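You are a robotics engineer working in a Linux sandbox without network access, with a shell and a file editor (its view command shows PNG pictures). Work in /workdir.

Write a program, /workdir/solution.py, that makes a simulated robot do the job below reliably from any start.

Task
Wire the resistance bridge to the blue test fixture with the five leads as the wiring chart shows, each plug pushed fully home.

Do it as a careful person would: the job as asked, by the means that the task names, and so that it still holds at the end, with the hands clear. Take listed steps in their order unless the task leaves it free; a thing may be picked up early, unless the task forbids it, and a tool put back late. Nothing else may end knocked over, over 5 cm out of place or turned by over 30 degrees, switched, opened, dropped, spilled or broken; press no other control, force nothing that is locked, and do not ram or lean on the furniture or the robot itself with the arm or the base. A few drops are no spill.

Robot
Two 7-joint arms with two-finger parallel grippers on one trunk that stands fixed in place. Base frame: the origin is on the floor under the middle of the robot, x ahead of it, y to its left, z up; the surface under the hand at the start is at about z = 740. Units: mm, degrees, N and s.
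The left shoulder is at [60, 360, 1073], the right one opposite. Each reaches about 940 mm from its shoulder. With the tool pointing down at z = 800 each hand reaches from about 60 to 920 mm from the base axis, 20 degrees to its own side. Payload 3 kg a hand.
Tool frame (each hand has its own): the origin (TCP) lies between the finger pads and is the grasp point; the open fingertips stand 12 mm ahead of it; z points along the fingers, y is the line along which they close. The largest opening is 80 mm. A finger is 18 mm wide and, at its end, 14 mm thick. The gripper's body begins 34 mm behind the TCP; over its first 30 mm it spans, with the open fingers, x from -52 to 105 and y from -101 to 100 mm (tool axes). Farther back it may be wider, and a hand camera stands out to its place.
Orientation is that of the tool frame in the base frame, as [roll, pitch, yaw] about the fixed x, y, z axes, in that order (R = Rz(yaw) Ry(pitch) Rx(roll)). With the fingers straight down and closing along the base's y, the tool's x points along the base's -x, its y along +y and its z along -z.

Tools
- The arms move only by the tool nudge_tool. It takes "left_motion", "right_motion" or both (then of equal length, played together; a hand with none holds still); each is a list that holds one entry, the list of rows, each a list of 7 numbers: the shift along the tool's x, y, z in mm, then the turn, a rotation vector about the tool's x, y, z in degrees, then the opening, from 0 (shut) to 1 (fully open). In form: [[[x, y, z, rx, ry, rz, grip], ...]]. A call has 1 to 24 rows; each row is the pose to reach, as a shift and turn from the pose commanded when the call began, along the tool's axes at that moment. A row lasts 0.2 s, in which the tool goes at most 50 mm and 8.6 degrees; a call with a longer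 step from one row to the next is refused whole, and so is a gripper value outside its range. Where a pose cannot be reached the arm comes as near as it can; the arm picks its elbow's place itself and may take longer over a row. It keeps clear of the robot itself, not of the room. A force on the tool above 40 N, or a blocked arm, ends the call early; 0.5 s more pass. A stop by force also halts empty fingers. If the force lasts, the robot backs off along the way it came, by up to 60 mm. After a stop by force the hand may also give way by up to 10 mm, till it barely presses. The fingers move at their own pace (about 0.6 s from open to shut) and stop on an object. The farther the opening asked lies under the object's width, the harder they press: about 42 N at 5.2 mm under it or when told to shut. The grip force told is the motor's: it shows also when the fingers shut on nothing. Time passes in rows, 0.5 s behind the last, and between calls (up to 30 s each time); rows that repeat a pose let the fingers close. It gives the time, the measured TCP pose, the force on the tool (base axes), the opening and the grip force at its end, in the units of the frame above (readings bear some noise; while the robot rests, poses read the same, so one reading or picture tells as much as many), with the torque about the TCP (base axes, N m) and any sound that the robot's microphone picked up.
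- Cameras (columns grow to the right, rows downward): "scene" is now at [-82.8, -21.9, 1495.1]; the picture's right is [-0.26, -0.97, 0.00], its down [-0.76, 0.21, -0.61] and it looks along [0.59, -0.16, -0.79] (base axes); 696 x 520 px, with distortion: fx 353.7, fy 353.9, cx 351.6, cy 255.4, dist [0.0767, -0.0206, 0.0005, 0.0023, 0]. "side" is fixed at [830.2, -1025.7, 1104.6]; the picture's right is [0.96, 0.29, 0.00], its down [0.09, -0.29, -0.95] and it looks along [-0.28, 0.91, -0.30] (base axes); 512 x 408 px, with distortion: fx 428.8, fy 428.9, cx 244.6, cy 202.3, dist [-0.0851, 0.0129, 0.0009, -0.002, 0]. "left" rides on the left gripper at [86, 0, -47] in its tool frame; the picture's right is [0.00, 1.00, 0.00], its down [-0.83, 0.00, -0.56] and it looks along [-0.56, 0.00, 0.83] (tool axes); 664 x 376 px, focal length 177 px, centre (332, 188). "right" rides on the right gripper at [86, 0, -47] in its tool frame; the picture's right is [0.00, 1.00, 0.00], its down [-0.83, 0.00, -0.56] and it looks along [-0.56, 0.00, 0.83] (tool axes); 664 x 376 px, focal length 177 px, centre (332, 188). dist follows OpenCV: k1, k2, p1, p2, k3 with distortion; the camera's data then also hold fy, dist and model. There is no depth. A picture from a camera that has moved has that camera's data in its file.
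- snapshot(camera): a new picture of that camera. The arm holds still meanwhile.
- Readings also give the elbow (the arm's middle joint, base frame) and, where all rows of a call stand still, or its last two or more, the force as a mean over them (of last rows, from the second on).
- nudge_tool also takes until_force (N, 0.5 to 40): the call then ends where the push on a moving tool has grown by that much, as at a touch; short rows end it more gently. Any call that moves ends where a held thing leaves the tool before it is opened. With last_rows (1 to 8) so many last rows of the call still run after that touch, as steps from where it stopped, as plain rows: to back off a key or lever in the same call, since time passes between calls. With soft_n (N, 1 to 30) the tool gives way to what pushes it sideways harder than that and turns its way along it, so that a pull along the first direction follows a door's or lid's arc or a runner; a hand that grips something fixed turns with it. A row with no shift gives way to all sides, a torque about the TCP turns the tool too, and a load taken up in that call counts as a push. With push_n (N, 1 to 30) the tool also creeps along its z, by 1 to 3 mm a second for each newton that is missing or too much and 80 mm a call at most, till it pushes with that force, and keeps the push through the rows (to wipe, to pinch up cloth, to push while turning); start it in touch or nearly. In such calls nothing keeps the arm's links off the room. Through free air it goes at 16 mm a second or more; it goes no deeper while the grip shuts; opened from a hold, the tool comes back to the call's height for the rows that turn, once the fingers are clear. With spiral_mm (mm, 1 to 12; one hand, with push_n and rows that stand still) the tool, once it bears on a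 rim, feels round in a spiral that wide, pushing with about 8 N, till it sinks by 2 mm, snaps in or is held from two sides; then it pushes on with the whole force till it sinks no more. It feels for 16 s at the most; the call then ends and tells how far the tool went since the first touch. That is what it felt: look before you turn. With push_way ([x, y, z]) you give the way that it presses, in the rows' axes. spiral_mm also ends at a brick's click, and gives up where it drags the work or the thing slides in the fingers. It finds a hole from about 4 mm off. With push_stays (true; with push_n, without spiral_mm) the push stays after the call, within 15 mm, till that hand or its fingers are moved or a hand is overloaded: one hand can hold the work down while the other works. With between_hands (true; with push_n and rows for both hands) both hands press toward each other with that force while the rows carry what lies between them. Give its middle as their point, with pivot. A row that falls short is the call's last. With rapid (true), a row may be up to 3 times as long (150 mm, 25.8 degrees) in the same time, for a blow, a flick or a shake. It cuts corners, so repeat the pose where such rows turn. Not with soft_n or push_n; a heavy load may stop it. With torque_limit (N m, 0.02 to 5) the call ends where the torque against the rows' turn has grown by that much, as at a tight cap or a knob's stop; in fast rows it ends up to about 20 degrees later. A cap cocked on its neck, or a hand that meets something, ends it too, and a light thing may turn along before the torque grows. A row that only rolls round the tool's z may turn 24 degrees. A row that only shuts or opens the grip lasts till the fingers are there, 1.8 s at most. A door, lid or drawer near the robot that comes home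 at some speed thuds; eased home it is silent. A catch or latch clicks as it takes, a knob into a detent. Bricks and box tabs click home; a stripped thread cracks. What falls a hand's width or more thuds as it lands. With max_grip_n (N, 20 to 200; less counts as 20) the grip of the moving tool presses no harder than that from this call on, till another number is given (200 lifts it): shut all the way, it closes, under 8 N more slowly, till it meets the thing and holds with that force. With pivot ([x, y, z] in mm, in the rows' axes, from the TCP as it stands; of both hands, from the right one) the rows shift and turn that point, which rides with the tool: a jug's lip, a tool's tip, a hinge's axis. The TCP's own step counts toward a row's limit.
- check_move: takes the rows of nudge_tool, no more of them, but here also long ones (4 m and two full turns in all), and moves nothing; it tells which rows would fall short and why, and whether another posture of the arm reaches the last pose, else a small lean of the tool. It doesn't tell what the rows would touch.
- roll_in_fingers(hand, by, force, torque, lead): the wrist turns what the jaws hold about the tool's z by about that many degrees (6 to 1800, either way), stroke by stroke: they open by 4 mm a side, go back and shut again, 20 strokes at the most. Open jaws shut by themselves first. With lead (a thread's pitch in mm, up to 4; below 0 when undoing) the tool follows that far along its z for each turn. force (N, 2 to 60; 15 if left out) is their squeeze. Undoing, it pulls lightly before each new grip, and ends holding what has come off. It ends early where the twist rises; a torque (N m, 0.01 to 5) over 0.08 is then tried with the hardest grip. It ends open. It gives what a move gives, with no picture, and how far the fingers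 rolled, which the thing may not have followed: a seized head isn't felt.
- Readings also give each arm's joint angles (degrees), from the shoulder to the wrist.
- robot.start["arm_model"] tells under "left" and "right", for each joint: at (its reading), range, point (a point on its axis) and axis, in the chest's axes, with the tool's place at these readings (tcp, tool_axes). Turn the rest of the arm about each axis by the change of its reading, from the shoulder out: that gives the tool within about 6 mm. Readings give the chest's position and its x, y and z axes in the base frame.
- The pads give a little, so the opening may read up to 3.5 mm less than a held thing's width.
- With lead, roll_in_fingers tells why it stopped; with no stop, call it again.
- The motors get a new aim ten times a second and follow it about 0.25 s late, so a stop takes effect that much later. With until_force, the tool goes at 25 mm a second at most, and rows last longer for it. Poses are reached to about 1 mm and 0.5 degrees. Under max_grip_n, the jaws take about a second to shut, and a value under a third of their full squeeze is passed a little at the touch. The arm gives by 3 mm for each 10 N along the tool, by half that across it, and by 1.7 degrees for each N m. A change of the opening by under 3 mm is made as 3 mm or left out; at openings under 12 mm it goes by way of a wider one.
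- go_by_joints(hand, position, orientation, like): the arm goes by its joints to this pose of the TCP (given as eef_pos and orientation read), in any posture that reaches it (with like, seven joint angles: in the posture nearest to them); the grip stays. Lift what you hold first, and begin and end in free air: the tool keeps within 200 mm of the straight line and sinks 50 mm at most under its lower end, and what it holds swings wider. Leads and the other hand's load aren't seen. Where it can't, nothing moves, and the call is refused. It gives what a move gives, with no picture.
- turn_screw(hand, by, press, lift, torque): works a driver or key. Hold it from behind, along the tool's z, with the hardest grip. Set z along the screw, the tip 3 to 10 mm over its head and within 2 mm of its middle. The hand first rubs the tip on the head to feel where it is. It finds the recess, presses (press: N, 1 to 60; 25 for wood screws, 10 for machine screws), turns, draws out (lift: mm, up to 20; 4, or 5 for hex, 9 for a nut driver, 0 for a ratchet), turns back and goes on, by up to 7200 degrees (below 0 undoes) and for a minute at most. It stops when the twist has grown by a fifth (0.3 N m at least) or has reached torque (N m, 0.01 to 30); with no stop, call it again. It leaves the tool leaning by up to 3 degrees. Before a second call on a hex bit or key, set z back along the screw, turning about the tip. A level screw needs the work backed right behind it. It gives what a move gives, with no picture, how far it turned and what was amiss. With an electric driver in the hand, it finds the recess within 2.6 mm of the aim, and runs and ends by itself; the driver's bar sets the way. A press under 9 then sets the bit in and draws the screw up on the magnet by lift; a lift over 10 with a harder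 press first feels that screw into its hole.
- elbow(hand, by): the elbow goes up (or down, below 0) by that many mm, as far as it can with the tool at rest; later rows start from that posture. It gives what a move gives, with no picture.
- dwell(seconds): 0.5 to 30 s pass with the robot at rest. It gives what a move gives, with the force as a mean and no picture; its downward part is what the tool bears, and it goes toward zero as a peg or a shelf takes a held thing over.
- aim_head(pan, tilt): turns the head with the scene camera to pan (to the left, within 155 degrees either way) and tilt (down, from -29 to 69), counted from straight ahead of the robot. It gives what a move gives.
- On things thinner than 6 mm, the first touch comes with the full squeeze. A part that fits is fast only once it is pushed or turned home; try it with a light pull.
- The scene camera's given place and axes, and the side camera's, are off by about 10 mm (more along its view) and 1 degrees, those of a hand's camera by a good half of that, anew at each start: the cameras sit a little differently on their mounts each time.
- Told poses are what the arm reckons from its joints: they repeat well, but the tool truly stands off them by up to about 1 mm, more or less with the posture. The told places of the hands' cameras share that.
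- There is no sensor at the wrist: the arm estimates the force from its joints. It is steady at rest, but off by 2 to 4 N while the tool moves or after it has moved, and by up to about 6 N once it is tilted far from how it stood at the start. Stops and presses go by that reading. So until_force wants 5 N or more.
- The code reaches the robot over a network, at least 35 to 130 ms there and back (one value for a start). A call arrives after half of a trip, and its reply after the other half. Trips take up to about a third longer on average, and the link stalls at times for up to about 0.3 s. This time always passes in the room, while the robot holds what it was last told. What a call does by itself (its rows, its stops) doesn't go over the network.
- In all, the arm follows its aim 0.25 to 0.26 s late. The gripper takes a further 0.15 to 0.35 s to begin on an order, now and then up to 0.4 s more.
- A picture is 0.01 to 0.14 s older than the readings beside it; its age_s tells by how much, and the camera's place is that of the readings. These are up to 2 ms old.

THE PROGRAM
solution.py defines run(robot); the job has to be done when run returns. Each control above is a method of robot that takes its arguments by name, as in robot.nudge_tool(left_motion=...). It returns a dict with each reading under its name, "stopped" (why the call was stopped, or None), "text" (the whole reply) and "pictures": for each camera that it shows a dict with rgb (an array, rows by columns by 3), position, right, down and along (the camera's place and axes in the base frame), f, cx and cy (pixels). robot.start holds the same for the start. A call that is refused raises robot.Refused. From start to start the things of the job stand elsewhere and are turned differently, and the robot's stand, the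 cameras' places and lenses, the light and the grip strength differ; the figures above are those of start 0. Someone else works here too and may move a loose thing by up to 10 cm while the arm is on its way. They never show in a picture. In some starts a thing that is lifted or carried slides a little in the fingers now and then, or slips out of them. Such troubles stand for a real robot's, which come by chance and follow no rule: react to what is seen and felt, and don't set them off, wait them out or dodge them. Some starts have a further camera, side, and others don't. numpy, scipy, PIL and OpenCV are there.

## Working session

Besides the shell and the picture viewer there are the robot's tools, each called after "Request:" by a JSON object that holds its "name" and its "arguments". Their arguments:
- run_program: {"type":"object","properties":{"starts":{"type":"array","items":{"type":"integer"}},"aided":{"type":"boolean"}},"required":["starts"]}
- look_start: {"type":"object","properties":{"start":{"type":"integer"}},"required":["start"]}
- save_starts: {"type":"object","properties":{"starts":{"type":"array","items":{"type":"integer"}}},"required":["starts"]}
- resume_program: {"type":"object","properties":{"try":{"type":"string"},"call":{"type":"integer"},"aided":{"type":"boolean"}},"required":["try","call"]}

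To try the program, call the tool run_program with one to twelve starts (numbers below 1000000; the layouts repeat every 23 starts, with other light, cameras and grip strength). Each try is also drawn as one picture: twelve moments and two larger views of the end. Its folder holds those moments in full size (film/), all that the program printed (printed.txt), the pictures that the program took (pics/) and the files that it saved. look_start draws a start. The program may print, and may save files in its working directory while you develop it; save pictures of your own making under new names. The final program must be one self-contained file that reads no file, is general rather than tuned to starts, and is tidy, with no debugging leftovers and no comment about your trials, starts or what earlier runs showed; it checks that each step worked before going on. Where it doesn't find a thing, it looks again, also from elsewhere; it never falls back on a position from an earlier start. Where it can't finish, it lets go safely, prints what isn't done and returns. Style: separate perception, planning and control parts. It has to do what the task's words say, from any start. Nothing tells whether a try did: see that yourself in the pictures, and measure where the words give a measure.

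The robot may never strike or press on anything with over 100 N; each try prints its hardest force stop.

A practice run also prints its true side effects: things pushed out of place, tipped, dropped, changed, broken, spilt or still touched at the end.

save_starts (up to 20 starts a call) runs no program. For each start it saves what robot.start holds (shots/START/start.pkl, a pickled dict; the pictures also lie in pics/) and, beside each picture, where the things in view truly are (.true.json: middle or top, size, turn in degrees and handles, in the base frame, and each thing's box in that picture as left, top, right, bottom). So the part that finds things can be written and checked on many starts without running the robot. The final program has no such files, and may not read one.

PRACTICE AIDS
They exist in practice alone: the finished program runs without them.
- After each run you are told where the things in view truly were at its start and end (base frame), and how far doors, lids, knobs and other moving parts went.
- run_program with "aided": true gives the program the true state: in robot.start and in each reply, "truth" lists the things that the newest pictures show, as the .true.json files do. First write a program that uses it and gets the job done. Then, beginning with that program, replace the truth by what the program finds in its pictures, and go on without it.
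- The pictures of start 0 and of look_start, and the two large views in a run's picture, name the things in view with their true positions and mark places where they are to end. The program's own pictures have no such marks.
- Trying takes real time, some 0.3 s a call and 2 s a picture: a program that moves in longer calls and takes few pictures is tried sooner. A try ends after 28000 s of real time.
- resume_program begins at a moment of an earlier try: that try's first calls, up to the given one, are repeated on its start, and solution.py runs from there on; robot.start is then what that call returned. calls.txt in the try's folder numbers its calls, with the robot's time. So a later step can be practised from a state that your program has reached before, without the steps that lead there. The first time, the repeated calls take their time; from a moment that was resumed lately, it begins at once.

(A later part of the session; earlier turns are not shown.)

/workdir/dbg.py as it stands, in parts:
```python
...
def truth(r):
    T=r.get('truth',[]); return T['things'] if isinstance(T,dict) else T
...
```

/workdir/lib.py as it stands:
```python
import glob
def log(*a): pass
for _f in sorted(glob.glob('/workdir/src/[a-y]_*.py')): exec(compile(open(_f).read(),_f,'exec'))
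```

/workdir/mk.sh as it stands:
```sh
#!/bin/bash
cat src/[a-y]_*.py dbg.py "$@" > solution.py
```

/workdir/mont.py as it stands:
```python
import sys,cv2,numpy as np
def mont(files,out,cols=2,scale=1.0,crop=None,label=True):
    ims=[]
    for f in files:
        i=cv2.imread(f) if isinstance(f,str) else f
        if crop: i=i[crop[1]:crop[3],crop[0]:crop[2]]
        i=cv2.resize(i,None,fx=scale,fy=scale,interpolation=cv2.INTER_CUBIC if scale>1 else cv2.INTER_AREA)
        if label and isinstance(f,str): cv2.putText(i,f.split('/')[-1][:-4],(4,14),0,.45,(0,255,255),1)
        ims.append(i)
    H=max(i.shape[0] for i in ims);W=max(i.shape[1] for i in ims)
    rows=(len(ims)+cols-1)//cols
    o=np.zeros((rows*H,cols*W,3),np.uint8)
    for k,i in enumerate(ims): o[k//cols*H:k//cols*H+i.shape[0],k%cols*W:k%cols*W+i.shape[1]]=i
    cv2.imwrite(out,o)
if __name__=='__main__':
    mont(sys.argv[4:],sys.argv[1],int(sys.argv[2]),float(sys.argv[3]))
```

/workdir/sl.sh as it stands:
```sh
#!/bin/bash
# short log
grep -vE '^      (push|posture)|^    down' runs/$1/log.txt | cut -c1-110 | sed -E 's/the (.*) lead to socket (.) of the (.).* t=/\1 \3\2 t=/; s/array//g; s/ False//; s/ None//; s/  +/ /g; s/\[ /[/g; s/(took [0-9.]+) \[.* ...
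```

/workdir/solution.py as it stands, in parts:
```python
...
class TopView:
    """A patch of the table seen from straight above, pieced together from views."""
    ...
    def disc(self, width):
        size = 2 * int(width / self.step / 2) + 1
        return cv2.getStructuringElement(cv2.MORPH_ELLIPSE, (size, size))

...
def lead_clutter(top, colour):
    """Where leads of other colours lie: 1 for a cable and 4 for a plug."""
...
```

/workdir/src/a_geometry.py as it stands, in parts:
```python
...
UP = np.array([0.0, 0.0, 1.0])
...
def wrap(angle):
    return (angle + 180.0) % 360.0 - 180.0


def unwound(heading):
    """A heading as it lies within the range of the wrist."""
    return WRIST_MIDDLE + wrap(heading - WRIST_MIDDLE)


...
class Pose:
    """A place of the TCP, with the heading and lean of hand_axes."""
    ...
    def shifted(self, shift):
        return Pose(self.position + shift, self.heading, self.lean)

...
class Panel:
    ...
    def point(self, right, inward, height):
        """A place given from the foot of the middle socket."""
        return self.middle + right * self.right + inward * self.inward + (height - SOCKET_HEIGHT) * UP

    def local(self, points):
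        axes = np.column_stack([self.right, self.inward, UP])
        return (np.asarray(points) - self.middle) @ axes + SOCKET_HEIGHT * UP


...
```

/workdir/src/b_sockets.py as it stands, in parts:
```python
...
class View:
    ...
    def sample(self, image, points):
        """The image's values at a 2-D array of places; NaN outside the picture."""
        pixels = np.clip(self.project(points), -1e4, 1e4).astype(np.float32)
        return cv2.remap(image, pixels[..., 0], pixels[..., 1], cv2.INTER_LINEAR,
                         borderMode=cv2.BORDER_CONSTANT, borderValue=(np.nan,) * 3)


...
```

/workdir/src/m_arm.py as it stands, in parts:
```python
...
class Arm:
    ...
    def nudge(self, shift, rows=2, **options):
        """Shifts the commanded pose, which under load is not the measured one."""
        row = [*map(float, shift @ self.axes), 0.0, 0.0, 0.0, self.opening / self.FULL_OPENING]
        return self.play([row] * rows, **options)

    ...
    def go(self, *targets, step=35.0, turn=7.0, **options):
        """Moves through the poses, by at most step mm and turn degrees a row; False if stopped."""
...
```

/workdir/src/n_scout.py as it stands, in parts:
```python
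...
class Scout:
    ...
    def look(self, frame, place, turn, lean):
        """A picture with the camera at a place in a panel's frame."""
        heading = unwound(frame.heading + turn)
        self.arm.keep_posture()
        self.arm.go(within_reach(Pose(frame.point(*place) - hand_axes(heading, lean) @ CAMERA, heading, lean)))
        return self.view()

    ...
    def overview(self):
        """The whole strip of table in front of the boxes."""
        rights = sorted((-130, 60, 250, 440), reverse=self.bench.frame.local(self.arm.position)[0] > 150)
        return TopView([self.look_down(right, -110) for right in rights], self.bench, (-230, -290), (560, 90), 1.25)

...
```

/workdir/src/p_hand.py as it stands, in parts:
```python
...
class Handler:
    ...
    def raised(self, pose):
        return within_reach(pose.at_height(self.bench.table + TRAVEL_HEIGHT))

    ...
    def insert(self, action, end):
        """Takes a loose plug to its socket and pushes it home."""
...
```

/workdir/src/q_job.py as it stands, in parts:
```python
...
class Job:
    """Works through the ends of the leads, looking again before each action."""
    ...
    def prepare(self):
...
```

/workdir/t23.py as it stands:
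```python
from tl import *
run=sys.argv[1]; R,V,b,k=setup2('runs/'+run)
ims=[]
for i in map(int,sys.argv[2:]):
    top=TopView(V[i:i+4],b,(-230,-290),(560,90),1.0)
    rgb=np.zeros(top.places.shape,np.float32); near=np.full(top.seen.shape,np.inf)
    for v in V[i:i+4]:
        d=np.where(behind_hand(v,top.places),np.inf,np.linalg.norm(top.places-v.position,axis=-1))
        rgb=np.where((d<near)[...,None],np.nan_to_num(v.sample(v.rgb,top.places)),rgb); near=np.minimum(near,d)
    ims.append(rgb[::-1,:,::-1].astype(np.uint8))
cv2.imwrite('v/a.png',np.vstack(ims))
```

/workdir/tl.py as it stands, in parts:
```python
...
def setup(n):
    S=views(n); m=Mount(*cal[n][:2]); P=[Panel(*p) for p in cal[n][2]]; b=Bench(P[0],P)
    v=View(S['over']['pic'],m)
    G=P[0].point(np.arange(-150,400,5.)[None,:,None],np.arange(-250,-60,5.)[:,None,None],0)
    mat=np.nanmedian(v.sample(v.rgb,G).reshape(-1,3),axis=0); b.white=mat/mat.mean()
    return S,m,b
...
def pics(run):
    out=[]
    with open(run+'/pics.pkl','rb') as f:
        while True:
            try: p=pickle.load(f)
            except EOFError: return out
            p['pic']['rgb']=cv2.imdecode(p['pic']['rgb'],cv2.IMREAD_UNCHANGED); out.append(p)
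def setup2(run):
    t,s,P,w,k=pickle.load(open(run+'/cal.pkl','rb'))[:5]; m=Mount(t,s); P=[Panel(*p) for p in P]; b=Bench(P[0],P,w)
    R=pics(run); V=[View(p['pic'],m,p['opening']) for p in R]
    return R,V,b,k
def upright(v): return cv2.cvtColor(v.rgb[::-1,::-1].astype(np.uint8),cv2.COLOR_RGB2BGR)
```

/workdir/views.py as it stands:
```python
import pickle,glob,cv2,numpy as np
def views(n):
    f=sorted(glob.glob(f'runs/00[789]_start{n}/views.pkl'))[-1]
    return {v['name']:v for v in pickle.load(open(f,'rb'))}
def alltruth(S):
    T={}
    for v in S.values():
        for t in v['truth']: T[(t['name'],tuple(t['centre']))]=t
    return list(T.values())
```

View /workdir/v/a.png

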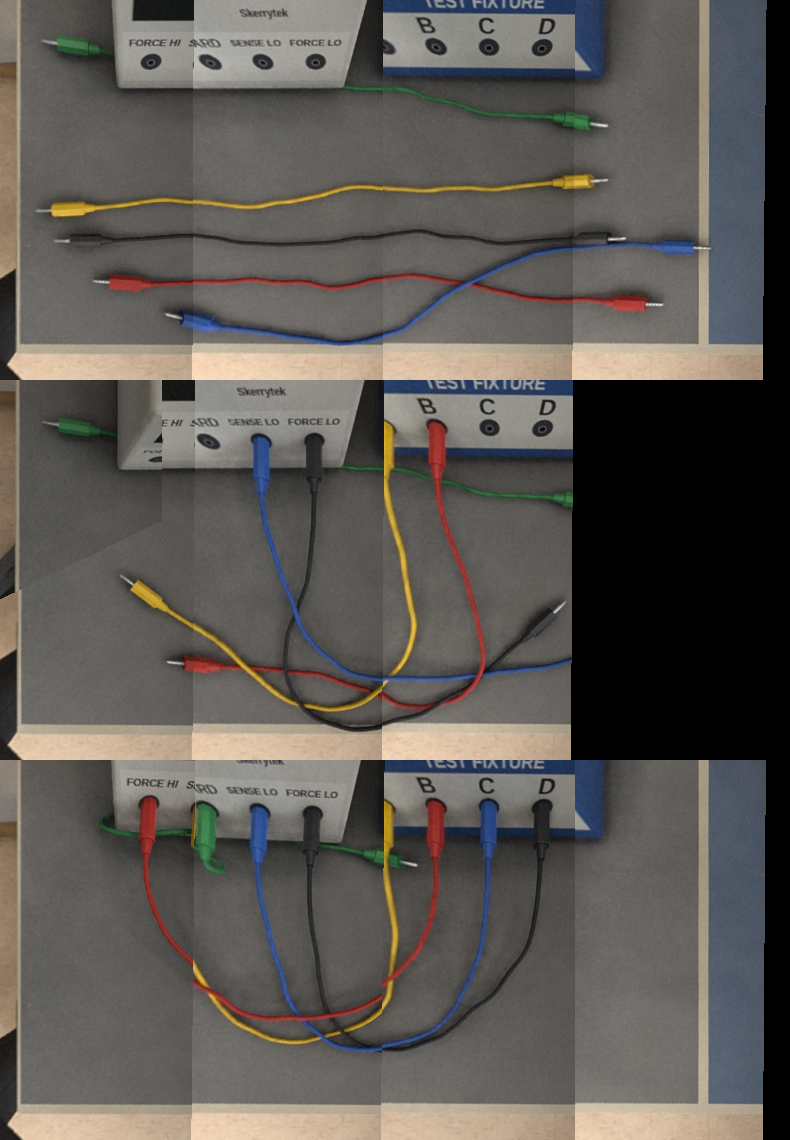

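```bash
cd /workdir && cat > t28.py <<'E'
from tl import *
run=sys.argv[1]; R,V,b,k=setup2('runs/'+run)
ims=[cv2.resize(upright(V[int(i)])[40:330,80:600],None,fx=1.5,fy=1.5,interpolation=cv2.INTER_CUBIC) for i in sys.argv[2:]]
if len(ims)%2: ims.append(0*ims[0])
cv2.imwrite('v/a.png',np.vstack([np.hstack(ims[i:i+2]) for i in range(0,len(ims),2)]))
E
python t28.py 018_start109 5 47 54 40; python - <<'E'
import sys; sys.path.insert(0,'/workdir')
from tl import *
R,V,b,k=setup2('runs/018_start109')
for i in (5,8,9,47,54):
  for t in R[i]['truth']:
    if t['name'] in('resistance bridge','green test lead'): print(i,t)
E
```

```text
5 {'name': 'green test lead', 'centre': [662.0, -71.0, 742.0], 'corners': [[799.0, -256.0, 746.0], [799.0, -256.0, 746.0], [525.0, 114.0, 746.0], [525.0, 114.0, 746.0]], 'top_z': 746.0}
5 {'name': 'resistance bridge', 'centre': [643.0, 47.0, 792.0], 'size': [225.0, 150.0, 105.0], 'yaw': -45.0, 'tilt': 0, 'foot_top_z': [740.0, 845.0]}
8 {'name': 'green test lead', 'centre': [662.0, -71.0, 742.0], 'corners': [[799.0, -256.0, 746.0], [799.0, -256.0, 746.0], [525.0, 114.0, 746.0], [525.0, 114.0, 746.0]], 'top_z': 746.0}
8 {'name': 'resistance bridge', 'centre': [643.0, 47.0, 792.0], 'size': [225.0, 150.0, 105.0], 'yaw': -45.0, 'tilt': 0, 'foot_top_z': [740.0, 845.0]}
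9 {'name': 'green test lead', 'centre': [662.0, -71.0, 742.0], 'corners': [[799.0, -256.0, 746.0], [799.0, -256.0, 746.0], [525.0, 114.0, 746.0], [525.0, 114.0, 746.0]], 'top_z': 746.0}
9 {'name': 'resistance bridge', 'centre': [643.0, 47.0, 792.0], 'size': [225.0, 150.0, 105.0], 'yaw': -45.0, 'tilt': 0, 'foot_top_z': [740.0, 845.0]}
47 {'name': 'green test lead', 'centre': [584.0, 15.0, 755.0], 'corners': [[684.0, -105.0, 746.0], [684.0, -105.0, 746.0], [526.0, 96.0, 744.0], [512.0, 90.0, 760.0]], 'top_z': 782.0}
47 {'name': 'resistance bridge', 'centre': [649.0, 51.0, 792.0], 'size': [225.0, 150.0, 105.0], 'yaw': -46.0, 'tilt': 0, 'foot_top_z': [740.0, 845.0]}
54 {'name': 'green test lead', 'centre': [585.0, 20.0, 753.0], 'corners': [[682.0, -104.0, 746.0], [682.0, -104.0, 746.0], [527.0, 105.0, 743.0], [515.0, 100.0, 755.0]], 'top_z': 780.0}
54 {'name': 'resistance bridge', 'centre': [652.0, 53.0, 792.0], 'size': [225.0, 150.0, 105.0], 'yaw': -48.0, 'tilt': 0, 'foot_top_z': [740.0, 845.0]}
```

View /workdir/v/a.png

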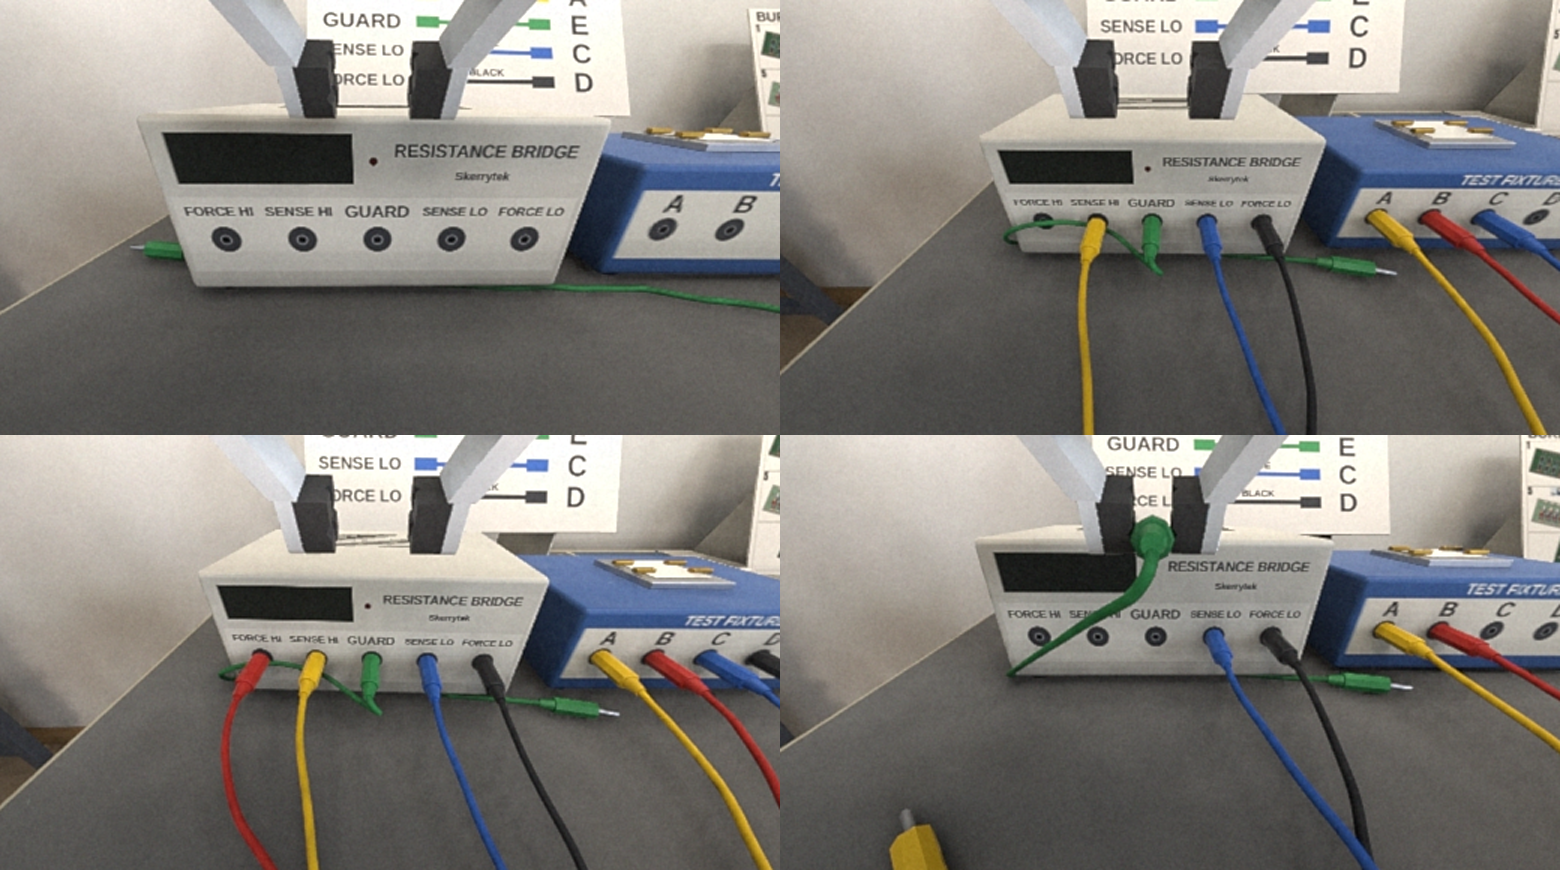

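```bash
cd /workdir && ./sl.sh 018_start105 | grep green | cut -c1-330; cat t25.py | head -30; python t23.py 018_start105 8 
```

```text
#p41 c239 green b3 t=382|plug [-89.9, -29.3], 140, '0.89'|shift 6.6 beh -20 hd 155 lean -46 [-109.8 -31.3] [-104.7, -132.2], 144|took 2.6 z0.4
#p46 c262 green b3 t=428|measure 0.86 -> 0.87 dip 1.8 lift 1.3|insert 0.0 hd 143 lean 22 [-69.2 -127.2]|took 11.8 z0.2|follow 0 0.87 [0. 0.4] 0.0|enter 0.0 [0.1 7.8 0. ]|rock 2.5:14.6|rock -2.5:17.|rock 5.0:17.8 SNAP
#p62 c424 green f5 t=705|plug [392.7, -2.6], -48, '0.78'|shift 8.8 beh -20 hd -93 lean -24 [412.6 -3.7] [404.9, -178. ], -71|took 0.0 z5.2|MISHAP the fingers shut on nothing
#p67 c444 green f5 t=739|SHORT row 4 row 4: joint 1 at its end 1 is at the shoulder; short by 1.0 mm and 6.0 degrees [-163.1|MISHAP the rows must be a list of 1 to 24 entries
#p67 c448 green f5 t=743|SHORT row 3 row 3: the arm is stretched; short by 1.0 mm and 5.0 degrees [-156.6|MISHAP the rows must be a list of 1 to 24 entries
#p67 c452 green f5 t=747|SHORT row 3 row 3: the arm is stretched; short by 1.0 mm and 7.0 degrees [-157.8|SHORT row 1 row 1: the arm is stretched; short by 1.0 mm and 5.0 degrees [-160.1|SHORT row 1 row 1: the arm is stretched; short by 1.0 mm and 4.0 degrees [-159.7|SHORT row 2 row 2: joint 2 at its end 1 is at the shoulder; sh
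#p72 c468 green f5 t=766|plug [392.2, 7.9], -35, '0.76'|shift 11.5 beh 338 hd -70 lean 0 [104. -136.7] [123.4, -140.5], -82|took 1.9 z0.3|shift stopped stopped in row 7 right hand: the force on the tool changed by as much as was asked; the co|MISHAP the lead is caught, or has slipped
#p77 c492 green f5 t=809|plug [392.6, -3.4], -44, '0.81'|shift 10.3 beh 218 hd 6 lean 20 [195. -78.6] [163.6, -151.9], -76|MISHAP the way down is blocked
#p82 c510 green f5 t=841|plug [392.9, -3.9], -45, '0.82'|shift 10.2 beh 238 hd 3 lean 20 [182. -93.7] [164.1, -151. ], -76|took 2.2 z3.6|shift stopped stopped in row 18 right hand: the force on the tool changed by as much as was asked; the c|MISHAP the lead is caught, or has slipped
#p87 c535 green f5 t=885|plug [397.3, 76.2], -12, '0.82'|rake 11.8 beh 298 hd 74 lean 26 [155.2 -95.4] [178., -135.], 74|raked [0.3 -0.2 0.3] [-0.9 0.5 -0.5]
#p93 c557 green f5 t=918|plug [397.2, 74.9], -11, '0.80'|shift 12.0 beh 338 hd -56 lean 20 [126.1 -122.2] [145.6, -142.9], -80|took 3.0 z0.6|shift stopped stopped in row 13 right hand: the force on the tool changed by as much as was asked; the c|MISHAP the lead is caught, or has slipped
#p98 c582 green f5 t=963|plug [407.5, 35.2], -18, '0.90'|shift 9.8 beh 258 hd -7 lean 20 [199.5 -116.8] [188.4, -150.6], -77|took 0.0 z4.2|MISHAP the fingers shut on nothing
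#p103 c604 green f5 t=1000|plug [407.2, 34.4], -18, '0.91'|shift 11.2 beh 318 hd -31 lean 20 [147.2 -146.3] [142.1, -137. ], -83|took 3.0 z0.7|END wall 2002|
from tl import *
for n in range(23):
    S,m,b=setup(n); T=alltruth(S)
    f=b.panels[1]; out=[]
    for lean in (26,9):
        p=Pose(f.point(84,-25,48),f.heading,lean); e=posture(p)[0]
        out.append('%4.0f (%3.0f)'%(heading_of(e-SHOULDER),spare_reach(p)))
    P=[t for t in T if 'banana' in t['name'] and b.frame.local(np.array(t['centre']))[0]>130]
    g=[]
    for t in P:
        c=np.array(t['centre'],float); hd=t.get('yaw',0)+90; hd=hd if direction(hd)@b.frame.right>0 else hd-180
        p=Pose(np.array([*(c-10*direction(hd))[:2],755]),wrap(hd),26.); g.append((t['name'][:3],int(heading_of(posture(p)[0]-SHOULDER)),int(spare_reach(p)),*np.round(b.frame.local(c)[:2]).astype(int).tolist()))
    print(n,b.frame.middle[:2],'fix',b.frame.local(f.middle)[:2],'%.0f'%(f.heading-45),out,[x for x in sorted(set(g)) if x[1]<45 or x[0]=='gre'])
```

View /workdir/v/a.png

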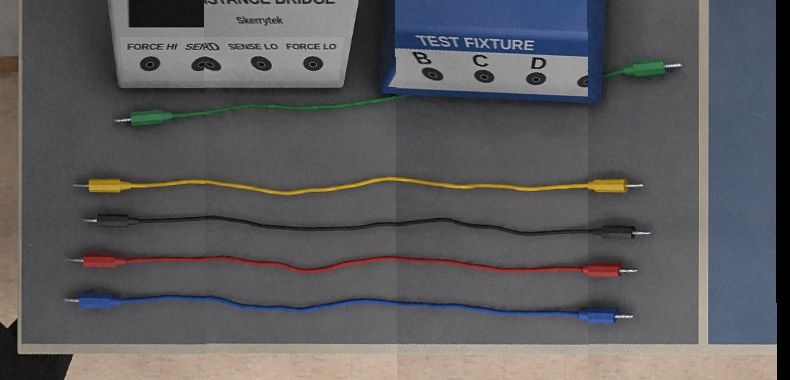

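```bash
cd /workdir && cat > t29.py <<'E'
from tl import *
for n in range(23):
    S,m,b=setup(n); T=alltruth(S)
    P=[t for t in T if 'banana' in t['name']]
    g=set()
    for t in P:
        c=np.array(t['centre'],float); box=int(b.frame.local(c)[0]>130); l=b.panels[box].local(c)
        hd=wrap(t.get('yaw',0)+90-b.panels[box].heading+90); hd=(hd+90)%180-90
        if l[1]>-45: g.add((t['name'][:3],box,int(l[0]),int(l[1]),int(hd)))
    print(n,sorted(g))
E
python t29.py
cat > e11.py <<'E'
def run(robot):
    job=Job(robot); job.prepare(); arm,sc,b=job.arm,job.scout,job.bench
    g=[e for e in job.ends if e.colour=='green' and e.place is not None]
    e=max(g,key=lambda e:b.panels[e.box].local(e.place)[1]); box=e.box; P=b.panels[box]; side=(-1,1)[box]
    def tr(tag):
        r=robot.snapshot(camera='right')
        t=[t for t in truth(r) if t['name']==('resistance bridge','test fixture')[box]]
        log(tag,'tcp',P.local(arm.position),'F',(arm.force-f0)@np.column_stack([P.right,P.inward,UP]),t and (P.local(np.array(t[0]['centre'])),t[0]['yaw'],t[0]['tilt'],t[0].get('foot_top_z')))
    f0=arm.force
    log(box,P.local(e.place))
    sc.look(P,(side*60,-170,36),0,50)
    arm.go(job.handler.raised(arm.pose))
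    arm.opening=0.0
    h=(105,82)[box]-14
    p=Pose(P.point(side*60,-35,h),unwound(P.heading),35.)
    arm.go(job.handler.raised(p),p); f0=arm.force; tr('before')
    arm.go(p.shifted(30*P.inward),step=1.5,until_force=5); tr('touch')
    p=arm.pose
    for i,u in ((3,0),(2,2),(2,2),(2,2),(2,2),(2,2),(5,0),(5,0),(5,0),(5,0),(5,0),(0,-5),(0,-5),(-5,0),(-15,0)):
        arm.nudge(i*P.inward+u*UP); tr('%d %d'%(i,u))
    arm.go(job.handler.raised(p.shifted(-20*P.inward)))
    arm.opening=24.
    sc.look(P,(side*60,-170,36),0,50)
    arm.go(job.handler.raised(arm.pose))
    sc.overview()
E
./mk.sh e11.py
```

```text
0 [('gre', 0, -92, -27, -2), ('gre', 1, 171, -39, 3)]
1 [('gre', 1, 172, -33, 6)]
2 [('gre', 0, -103, -36, 1)]
3 [('bla', 0, -46, -36, 0), ('bla', 1, 219, 8, 3), ('gre', 1, 115, -31, 1)]
4 [('gre', 1, 183, -31, 7)]
5 [('gre', 0, -82, -41, -6), ('yel', 1, 97, -16, 34)]
6 [('gre', 0, -146, -44, -2)]
7 [('gre', 1, 147, -31, 1)]
8 []
9 [('bla', 0, -27, -8, -17), ('gre', 1, 123, -39, -2)]
10 [('gre', 0, -82, -39, 1), ('gre', 1, 184, -2, 2)]
11 [('gre', 1, 117, -33, 9)]
12 [('gre', 1, 152, -31, 5)]
13 [('gre', 0, -86, -29, 5), ('gre', 1, 163, 38, 8)]
14 [('gre', 1, 97, -29, 8)]
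15 []
16 [('gre', 0, -105, -27, -2), ('gre', 1, 152, -27, 1)]
17 [('gre', 0, -159, 42, -7), ('gre', 1, 87, -41, -7)]
18 [('gre', 1, 106, -21, 4)]
19 [('gre', 1, 187, -39, 3)]
20 [('yel', 1, 183, -6, 5)]
21 []
22 [('gre', 0, -73, -33, -2), ('gre', 1, 196, -16, -2)]
```

Request:
{"name": "run_program", "arguments": {"starts": [109,105], "aided": true}}

```text
start 109: the program ran to its end; ended at 84 s after 80 calls; force stops 2, the hardest at 40 N; side effects: none; picture: runs/019_start109/film.png
truly, at the start (base frame, mm): blue test lead middle [590.0, -299.0, 744.0]; blue banana plug middle [402.0, -142.0, 746.0], turned 29.0 degrees; blue banana plug middle [799.0, -436.0, 746.0], turned 43.0 degrees; red test lead middle [556.0, -251.0, 742.0]; red banana plug middle [379.0, -65.0, 746.0], turned 41.0 degrees; red banana plug middle [726.0, -442.0, 746.0], turned 43.0 degrees; black test lead middle [563.0, -191.0, 742.0]; black banana plug middle [381.0, -9.0, 746.0], turned 45.0 degrees; black banana plug middle [745.0, -371.0, 746.0], turned 46.0 degrees; yellow test lead middle [582.0, -147.0, 742.0]; yellow banana plug middle [391.0, 25.0, 746.0], turned 48.0 degrees; yellow banana plug middle [772.0, -318.0, 746.0], turned 48.0 degrees; green test lead middle [662.0, -71.0, 742.0]; green banana plug middle [509.0, 135.0, 747.0], turned 37.0 degrees; green banana plug middle [814.0, -277.0, 746.0], turned 37.0 degrees; resistance bridge middle [643.0, 47.0, 792.0], turned -45.0 degrees
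truly, at the end (base frame, mm): blue test lead middle [590.0, -299.0, 744.0]; blue banana plug middle [402.0, -142.0, 746.0], turned 29.0 degrees; blue banana plug middle [799.0, -436.0, 746.0], turned 43.0 degrees; red test lead middle [556.0, -251.0, 742.0]; red banana plug middle [379.0, -65.0, 746.0], turned 41.0 degrees; red banana plug middle [726.0, -442.0, 746.0], turned 43.0 degrees; black test lead middle [563.0, -191.0, 742.0]; black banana plug middle [381.0, -9.0, 746.0], turned 45.0 degrees; black banana plug middle [745.0, -371.0, 746.0], turned 46.0 degrees; yellow test lead middle [582.0, -147.0, 742.0]; yellow banana plug middle [391.0, 25.0, 746.0], turned 48.0 degrees; yellow banana plug middle [772.0, -318.0, 746.0], turned 48.0 degrees; green test lead middle [665.0, -64.0, 742.0]; green banana plug middle [513.0, 141.0, 747.0], turned 48.0 degrees; green banana plug middle [813.0, -274.0, 747.0], turned 36.0 degrees; test fixture middle [837.0, -131.0, 785.0], turned -46.0 degrees

start 105: the program ran to its end; ended at 85 s after 81 calls; force stops 2, the hardest at 42 N; side effects: none; picture: runs/019_start105/film.png
truly, at the start (base frame, mm): blue test lead middle [485.0, -138.0, 742.0]; blue banana plug middle [309.0, 49.0, 746.0], turned 43.0 degrees; blue banana plug middle [661.0, -324.0, 746.0], turned 43.0 degrees; red test lead middle [518.0, -111.0, 742.0]; red banana plug middle [340.0, 74.0, 746.0], turned 44.0 degrees; red banana plug middle [696.0, -295.0, 746.0], turned 44.0 degrees; black test lead middle [554.0, -93.0, 742.0]; black banana plug middle [377.0, 93.0, 746.0], turned 44.0 degrees; black banana plug middle [732.0, -278.0, 746.0], turned 44.0 degrees; yellow test lead middle [578.0, -59.0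, 742.0]; yellow banana plug middle [396.0, 123.0, 746.0], turned 45.0 degrees; yellow banana plug middle [759.0, -240.0, 746.0], turned 45.0 degrees; green test lead middle [671.0, -21.0, 742.0]; green banana plug middle [472.0, 141.0, 746.0], turned 51.0 degrees; green banana plug middle [869.0, -184.0, 746.0], turned 51.0 degrees; resistance bridge middle [608.0, 153.0, 792.0], turned -45.0 degrees
truly, at the end (base frame, mm): blue test lead middle [485.0, -138.0, 742.0]; blue banana plug middle [309.0, 49.0, 746.0], turned 43.0 degrees; blue banana plug middle [661.0, -324.0, 746.0], turned 43.0 degrees; red test lead middle [518.0, -111.0, 742.0]; red banana plug middle [340.0, 74.0, 746.0], turned 44.0 degrees; red banana plug middle [696.0, -295.0, 746.0], turned 44.0 degrees; black test lead middle [554.0, -93.0, 742.0]; black banana plug middle [377.0, 93.0, 746.0], turned 44.0 degrees; black banana plug middle [732.0, -278.0, 746.0], turned 44.0 degrees; yellow test lead middle [578.0, -59.0, 742.0]; yellow banana plug middle [396.0, 123.0, 746.0], turned 45.0 degrees; yellow banana plug middle [759.0, -240.0, 746.0], turned 45.0 degrees; green test lead middle [678.0, -20.0, 742.0]; green banana plug middle [476.0, 138.0, 747.0], turned 50.0 degrees; green banana plug middle [878.0, -180.0, 747.0], turned 42.0 degrees; resistance bridge middle [608.0, 153.0, 792.0], turned -45.0 degrees
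```

```bash
cd /workdir && cut -c1-150 runs/019_start109/log.txt; cut -c1-150 runs/019_start105/log.txt; cat > t30.py <<'E'
from tl import *
ims=[]
for run in sys.argv[1:]:
    R,V,b,k=setup2('runs/'+run)
    ims.append(np.hstack([cv2.resize(upright(V[i])[110:260,200:460],None,fx=3,fy=3,interpolation=cv2.INTER_CUBIC) for i in (12,13)]))
cv2.imwrite('v/a.png',np.vstack(ims))
E
python t30.py 019_start109 019_start105
```

```text
      posture [-45.9 -69.1  74.9 151.1  80.4  63.2 -41.9] [ -3.1  25.6 -43.3]
      posture [ -91.7  -50.6  111.5  120.1   71.7   58.7 -110.6] [ 19.6 -32.4  49. ]
      posture [ -48.3  -70.3   99.   126.8   69.8   65.5 -123.3] [-15.    8.8 -38.5]
0 [-161.1   45.     6.5]
before tcp [-61.  -33.9  90.9] F [0. 0. 0.] (array([-0.4, 74. , 50.7]), -45.0, 0, [740.0, 845.0])
touch tcp [-59.5 -14.9  90.9] F [-1.3  0.  -0.3] (array([-0.4, 74. , 50.7]), -45.0, 0, [740.0, 845.0])
3 0 tcp [-59.9 -14.8  90.5] F [-1.1 -8.6 -0.2] (array([-0.4, 74. , 50.7]), -45.0, 0, [740.0, 845.0])
2 2 tcp [-59.  -14.9  92.1] F [ -1.3 -14.7  -0.4] (array([-0.4, 74. , 50.7]), -45.0, 0, [740.0, 845.0])
2 2 tcp [-59.  -13.2  94.5] F [ -1.4 -15.7  -0.3] (array([-0.4, 75.5, 50.7]), -46.0, 0, [740.0, 845.0])
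2 2 tcp [-59.6 -10.5  96.3] F [ -1.7 -15.7   0.2] (array([-0.4, 76.9, 50.7]), -46.0, 0, [740.0, 845.0])
2 2 tcp [-59.4  -9.1  98. ] F [ -1.3 -17.    0.6] (array([-1.1, 77.6, 50.7]), -47.0, 0, [740.0, 845.0])
2 2 tcp [-60.2  -6.2 101.6] F [ -3.1 -15.3   3.7] (array([-1.8, 81.1, 50.7]), -48.0, 0, [740.0, 845.0])
5 0 tcp [-61.4  -3.  102.3] F [ -5.7 -19.8   5.4] (array([-2.5, 83.2, 50.7]), -49.0, 0, [740.0, 845.0])
5 0 tcp [-63.2  -1.1 103.2] F [-2.2 -0.1  1.1] (array([-1.8, 85.4, 50.7]), -49.0, 0, [740.0, 845.0])
5 0 tcp [-61.7  -0.5 103.1] F [ -4.1 -16.5   4.3] (array([-1.8, 85.4, 50.7]), -49.0, 0, [740.0, 845.0])
5 0 tcp [-62.5   3.  103.7] F [ -5.8 -21.6   5.7] (array([-1.8, 88.2, 50.7]), -50.0, 0, [740.0, 845.0])
5 0 tcp [-62.1   6.2 104.4] F [-0.1 -0.6  0.6] (array([-1.8, 91. , 50.7]), -50.0, 0, [740.0, 845.0])
0 -5 tcp [-62.1   6.2  99.3] F [-0.4  0.4  0.5] (array([-1.8, 91. , 50.7]), -50.0, 0, [740.0, 845.0])
0 -5 tcp [-61.8   6.   94.1] F [-0.6  0.4  0.6] (array([-1.8, 91. , 50.7]), -50.0, 0, [740.0, 845.0])
-5 0 tcp [-61.8   1.6  93.8] F [-0.1  0.8  0.6] (array([-1.8, 91. , 50.7]), -50.0, 0, [740.0, 845.0])
-15 0 tcp [-62.  -13.5  93.7] F [ 0.2  0.2 -0.7] (array([-1.8, 91. , 50.7]), -50.0, 0, [740.0, 845.0])
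      posture [-84.6 -38.1 128.1 124.6 110.9  22.1 -90.7] [ 90.2 -61.   99.3]
      posture [ -47.6  -74.8   97.1  126.7   73.1   69.3 -124.9] [-21.8  11.4 -60. ]
      posture [-45.9 -69.3  75.2 151.   80.5  63.  -41.3] [ -2.9  25.3 -44.3]
      posture [ -82.5  -52.3  111.8  117.8   73.4   58.2 -101.4] [ 22.1 -24.4  44.3]
      posture [ -50.5  -70.1  102.6  112.4   65.9   67.4 -110.2] [-12.2   4.3 -26.5]
1 [162.3  40.9   6.5]
before tcp [ 60.9 -34.8  68. ] F [0. 0. 0.] (array([-1. , 75.6, 45.2]), -48.0, 0, [740.0, 831.0])
touch tcp [ 60.8 -13.3  67. ] F [-0.7  0.5 -0.4] (array([-1. , 75.6, 45.2]), -48.0, 0, [740.0, 831.0])
3 0 tcp [ 61.1 -13.2  67.1] F [-0.2 -6.8 -0.8] (array([-1. , 75.6, 45.2]), -48.0, 0, [740.0, 831.0])
2 2 tcp [ 62.5 -13.4  69. ] F [ -0.6 -11.7  -0.4] (array([-1. , 75.6, 45.2]), -48.0, 0, [740.0, 831.0])
2 2 tcp [ 62.6 -13.5  70.5] F [ -0.8 -16.1   0.2] (array([-1. , 75.6, 45.2]), -48.0, 0, [740.0, 831.0])
2 2 tcp [ 62.8 -10.3  73.1] F [ -0.3 -14.7  -0.6] (array([-0.4, 77.8, 45.2]), -47.0, 0, [740.0, 831.0])
2 2 tcp [63.  -8.8 75.2] F [  0.6 -16.6  -0.4] (array([-0.5, 79.2, 45.2]), -46.0, 0, [740.0, 831.0])
2 2 tcp [63.4 -6.4 76.8] F [  0.7 -15.6  -0.2] (array([-0.5, 80.6, 45.2]), -45.0, 0, [740.0, 831.0])
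5 0 tcp [62.4  0.3 87.9] F [-0.2 -0.9  4.2] (array([ 0.1, 82.7, 45.2]), -45.0, 0, [740.0, 831.0])
5 0 tcp [60.9  0.5 87.7] F [ -6.9 -17.6   6.6] (array([ 0.1, 82.7, 45.2]), -45.0, 0, [740.0, 831.0])
5 0 tcp [62.8  2.8 89. ] F [ -5.7 -21.8   7.9] (array([ 0.8, 83.5, 45.2]), -44.0, 0, [740.0, 831.0])
5 0 tcp [64.7  7.2 90.7] F [ -3.2 -22.3  11.1] (array([ 0.7, 84.9, 45.2]), -44.0, 0, [740.0, 831.0])
5 0 tcp [66.  12.4 92.3] F [ -2.3 -21.8  13.5] (array([ 1.3, 87. , 45.2]), -43.0, 0, [740.0, 831.0])
0 -5 tcp [66.2 12.4 92.2] F [ -3.4 -22.8  22. ] (array([ 1.3, 87. , 45.2]), -43.0, 0, [740.0, 831.0])
0 -5 tcp [68.  12.6 92.1] F [-0.9 -3.5  5.6] (array([ 1.3, 87. , 45.2]), -43.0, 0, [740.0, 831.0])
-5 0 tcp [67.2  8.3 90.8] F [-0.5  1.1 -0.1] (array([ 1.3, 87. , 45.2]), -43.0, 0, [740.0, 831.0])
-15 0 tcp [66.4 -6.3 90.9] F [-1.1  0.9 -0.3] (array([ 1.3, 87. , 45.2]), -43.0, 0, [740.0, 831.0])
      posture [-117.7  -55.3  124.6  101.9  100.    44.9  -89.1] [ 18.7 -38.3  49.2]
      posture [-108.2  -61.3  113.8  116.   130.2   59.5 -107.4] [  8.6 -14.4  21.1]
      posture [-114.5  -82.8   98.6   91.4   79.5   71.7 -159.1] [ -6.7  20.6 -61.9]Traceback (most recent call last):
  File "/workdir/t30.py", line 4, in <module>
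    R,V,b,k=setup2('runs/'+run)
            ~~~~~~^^^^^^^^^^^^^
  File "/workdir/tl.py", line 31, in setup2
    t,s,P,w,k=pickle.load(open(run+'/cal.pkl','rb'))[:5]; m=Mount(t,s); P=[Panel(*p) for p in P]; b=Bench(P[0],P,w)
                          ~~~~^^^^^^^^^^^^^^^^^^^^^
FileNotFoundError: [Errno 2] No such file or directory: 'runs/019_start109/cal.pkl'
```

View /workdir/v/a.png

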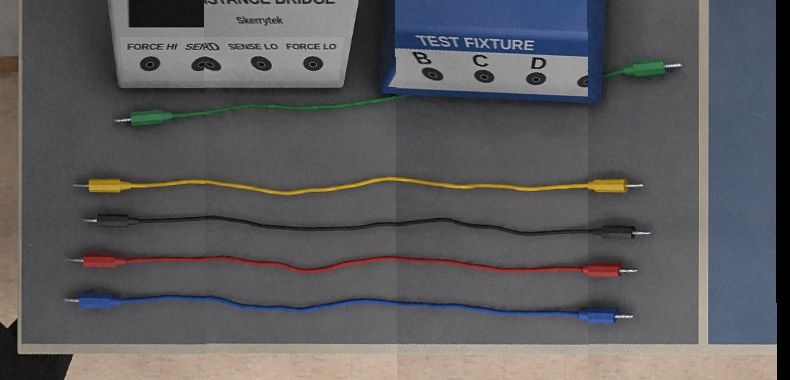

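```bash
cd /workdir && cat > t30.py <<'E'
from tl import *
ims=[]
for run in sys.argv[1:]:
    R=pics('runs/'+run)
    ims.append(np.hstack([cv2.resize(np.clip(R[i]['pic']['rgb'][::-1,::-1,::-1][150:280,200:460]*1.8,0,255).astype(np.uint8),None,fx=3,fy=3,interpolation=cv2.INTER_CUBIC) for i in (12,13)]))
cv2.imwrite('v/a.png',np.vstack(ims))
E
python t30.py 019_start109 019_start105
```

```text
(no output)
```

View /workdir/v/a.png

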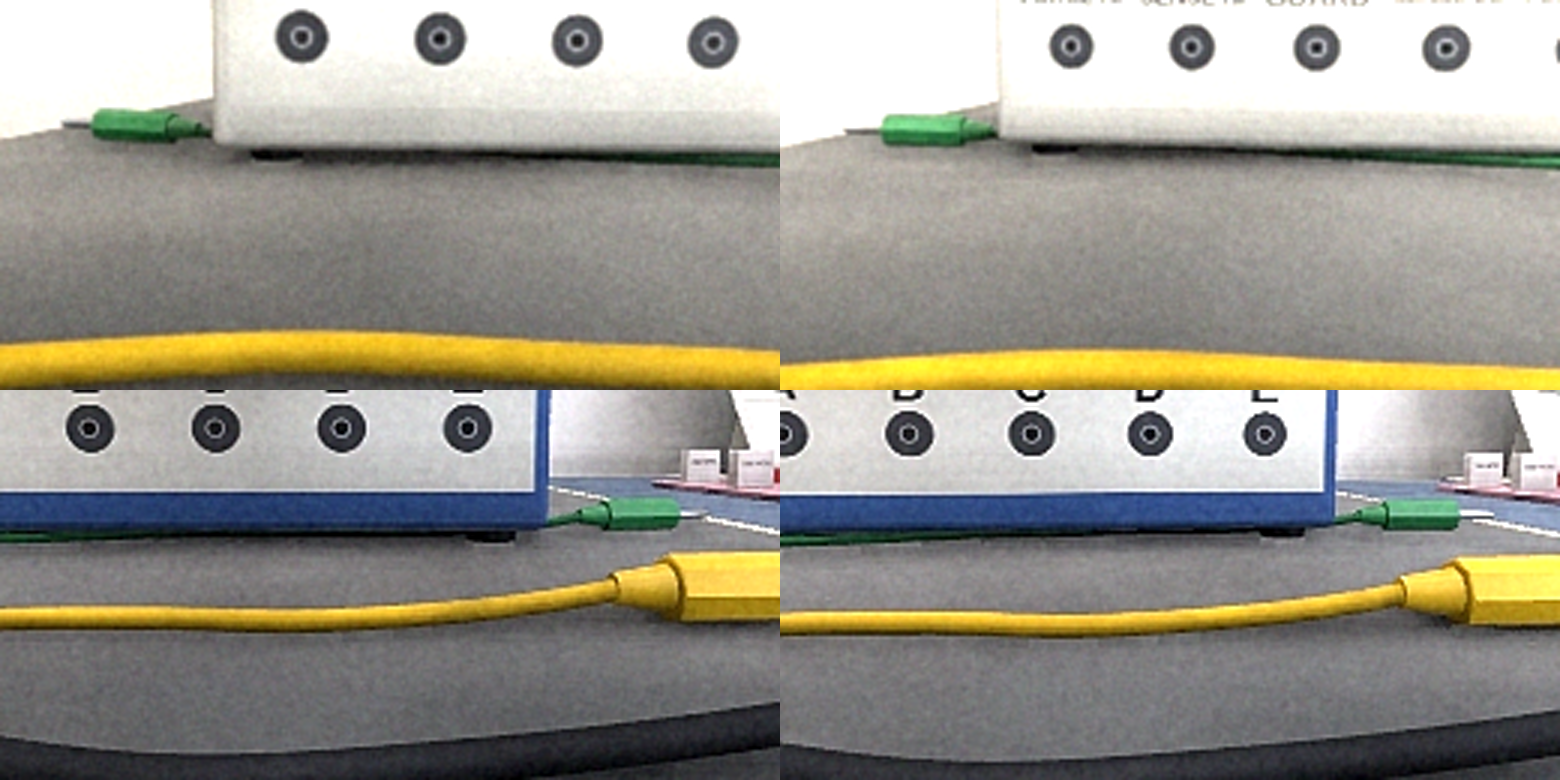

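```bash
cd /workdir && cat > t31.py <<'E'
from tl import *
for n in (13,17,0,5):
    S,m,b=setup(n); T=alltruth(S); seen=set()
    for t in T:
        if 'plug' in t['name'] or 'lead' in t['name'] or t['name'] in seen or 'centre' not in t: continue
        seen.add(t['name']); l=b.frame.local(np.array(t['centre']))
        if abs(l[0]-130)<450 and l[1]<500: print(n,t['name'],l,t.get('size'),t.get('yaw'))
E
python t31.py; python - <<'E'
import cv2
a=cv2.imread('/workdir/runs/019_start109/film/11_84s.png') if 0 else None
import glob
f=[sorted(glob.glob('/workdir/runs/019_start%d/film/*'%s))[-1] for s in (109,105)]
import numpy as np
im=[cv2.imread(x) for x in f]; print([i.shape for i in im]); cv2.imwrite('/workdir/v/a.png',np.hstack(im))
E
```

```text
13 resistance bridge [ 1.9 75.2 52. ] [225.0, 150.0, 105.0] -45.0
13 test fixture [264.2  63.8  45. ] [225.0, 150.0, 91.0] -48.0
17 resistance bridge [-2.1 75.4 52.3] [225.0, 150.0, 105.0] -45.0
17 test fixture [260.9  87.3  45.3] [225.0, 150.0, 91.0] -46.0
0 resistance bridge [-0.3 74.2 51.5] [225.0, 150.0, 105.0] -45.0
0 test fixture [261.3  79.2  44.5] [225.0, 150.0, 91.0] -51.0
5 resistance bridge [ 0.6 74.4 51.5] [225.0, 150.0, 105.0] -45.0
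5 test fixture [252.3  61.9  44.5] [225.0, 150.0, 91.0] -54.0
[(400, 640, 3), (400, 640, 3)]
```

View /workdir/v/a.png

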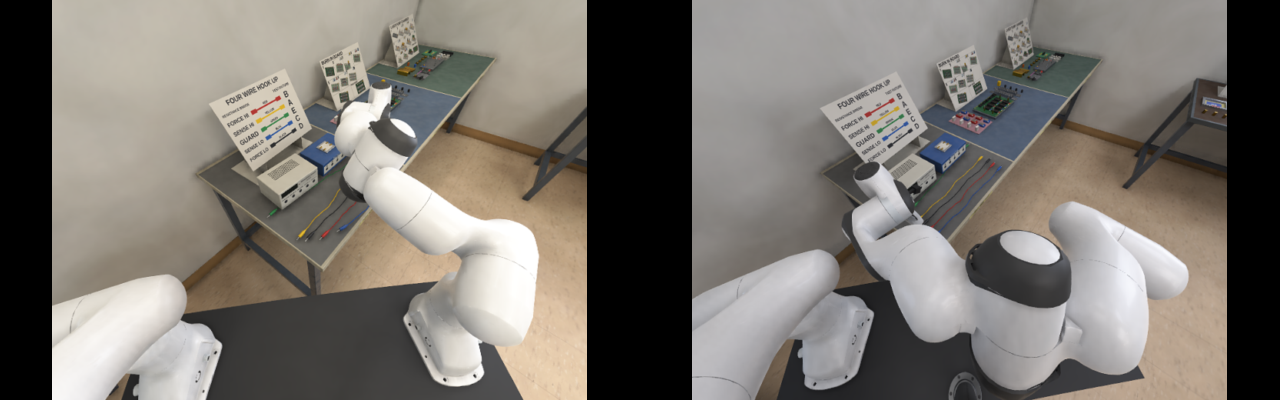

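```bash
cd /workdir && ./sl.sh 018_start92 | cut -c1-60 | head -30 | awk '{print $1,$3,$4}' | tr '\n' ' '; cat > t32.py <<'E'
from tl import *
rows=[]
for a in sys.argv[1:]:
    run,i=a.split(':'); R,V,b,k=setup2('runs/'+run); v=V[int(i)]
    r,n,_=b.frame.local(v.position); r-=25
    top=TopView([v],b,(r-70,n-50),(r+70,n+50),1.0)
    rgb=np.nan_to_num(v.sample(v.rgb,top.places))[...,::-1]
    th=cv2.morphologyEx(top.shares['black'],cv2.MORPH_TOPHAT,top.disc(17))
    g=lambda x:np.repeat(np.clip(x,0,255)[...,None],3,-1)
    ims=[rgb*1.4,g(top.shares['black']*127),g(th*127),g(lead_clutter(top,'none')*60+0)]
    rows.append(np.hstack([cv2.resize(np.clip(x,0,255).astype(np.uint8)[::-1],None,fx=2.4,fy=2.4,interpolation=cv2.INTER_NEAREST) for x in ims]))
cv2.imwrite('v/a.png',np.vstack(rows))
E
python t32.py 018_start95:79 018_start95:32 018_start114:31 018_start109:20
```

```text
mount 0.3 -0.2] #p12 black b5 #p18 black b5 #p25 black b5 #p30 black b5 #p33 yellow f1 #p35 yellow f1 #p40 yellow f1 #p42 yellow f1 #p47 yellow f1 #p49 yellow f1 #p54 yellow f1 #p56 yellow f1 #p61 yellow f1 #p63 yellow f1 #p68 yellow f1 #p70 blue b4 #p73 red f2 #p76 green b3 #p81 green b3 #p87 green b3 #p93 green b3 #p99 green b3 #p105 green b3 #p111 green b3 #p117 green b3 #p123 green b3 #p128 green b3 #p131 blue f3 #p134 yellow b2 
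```

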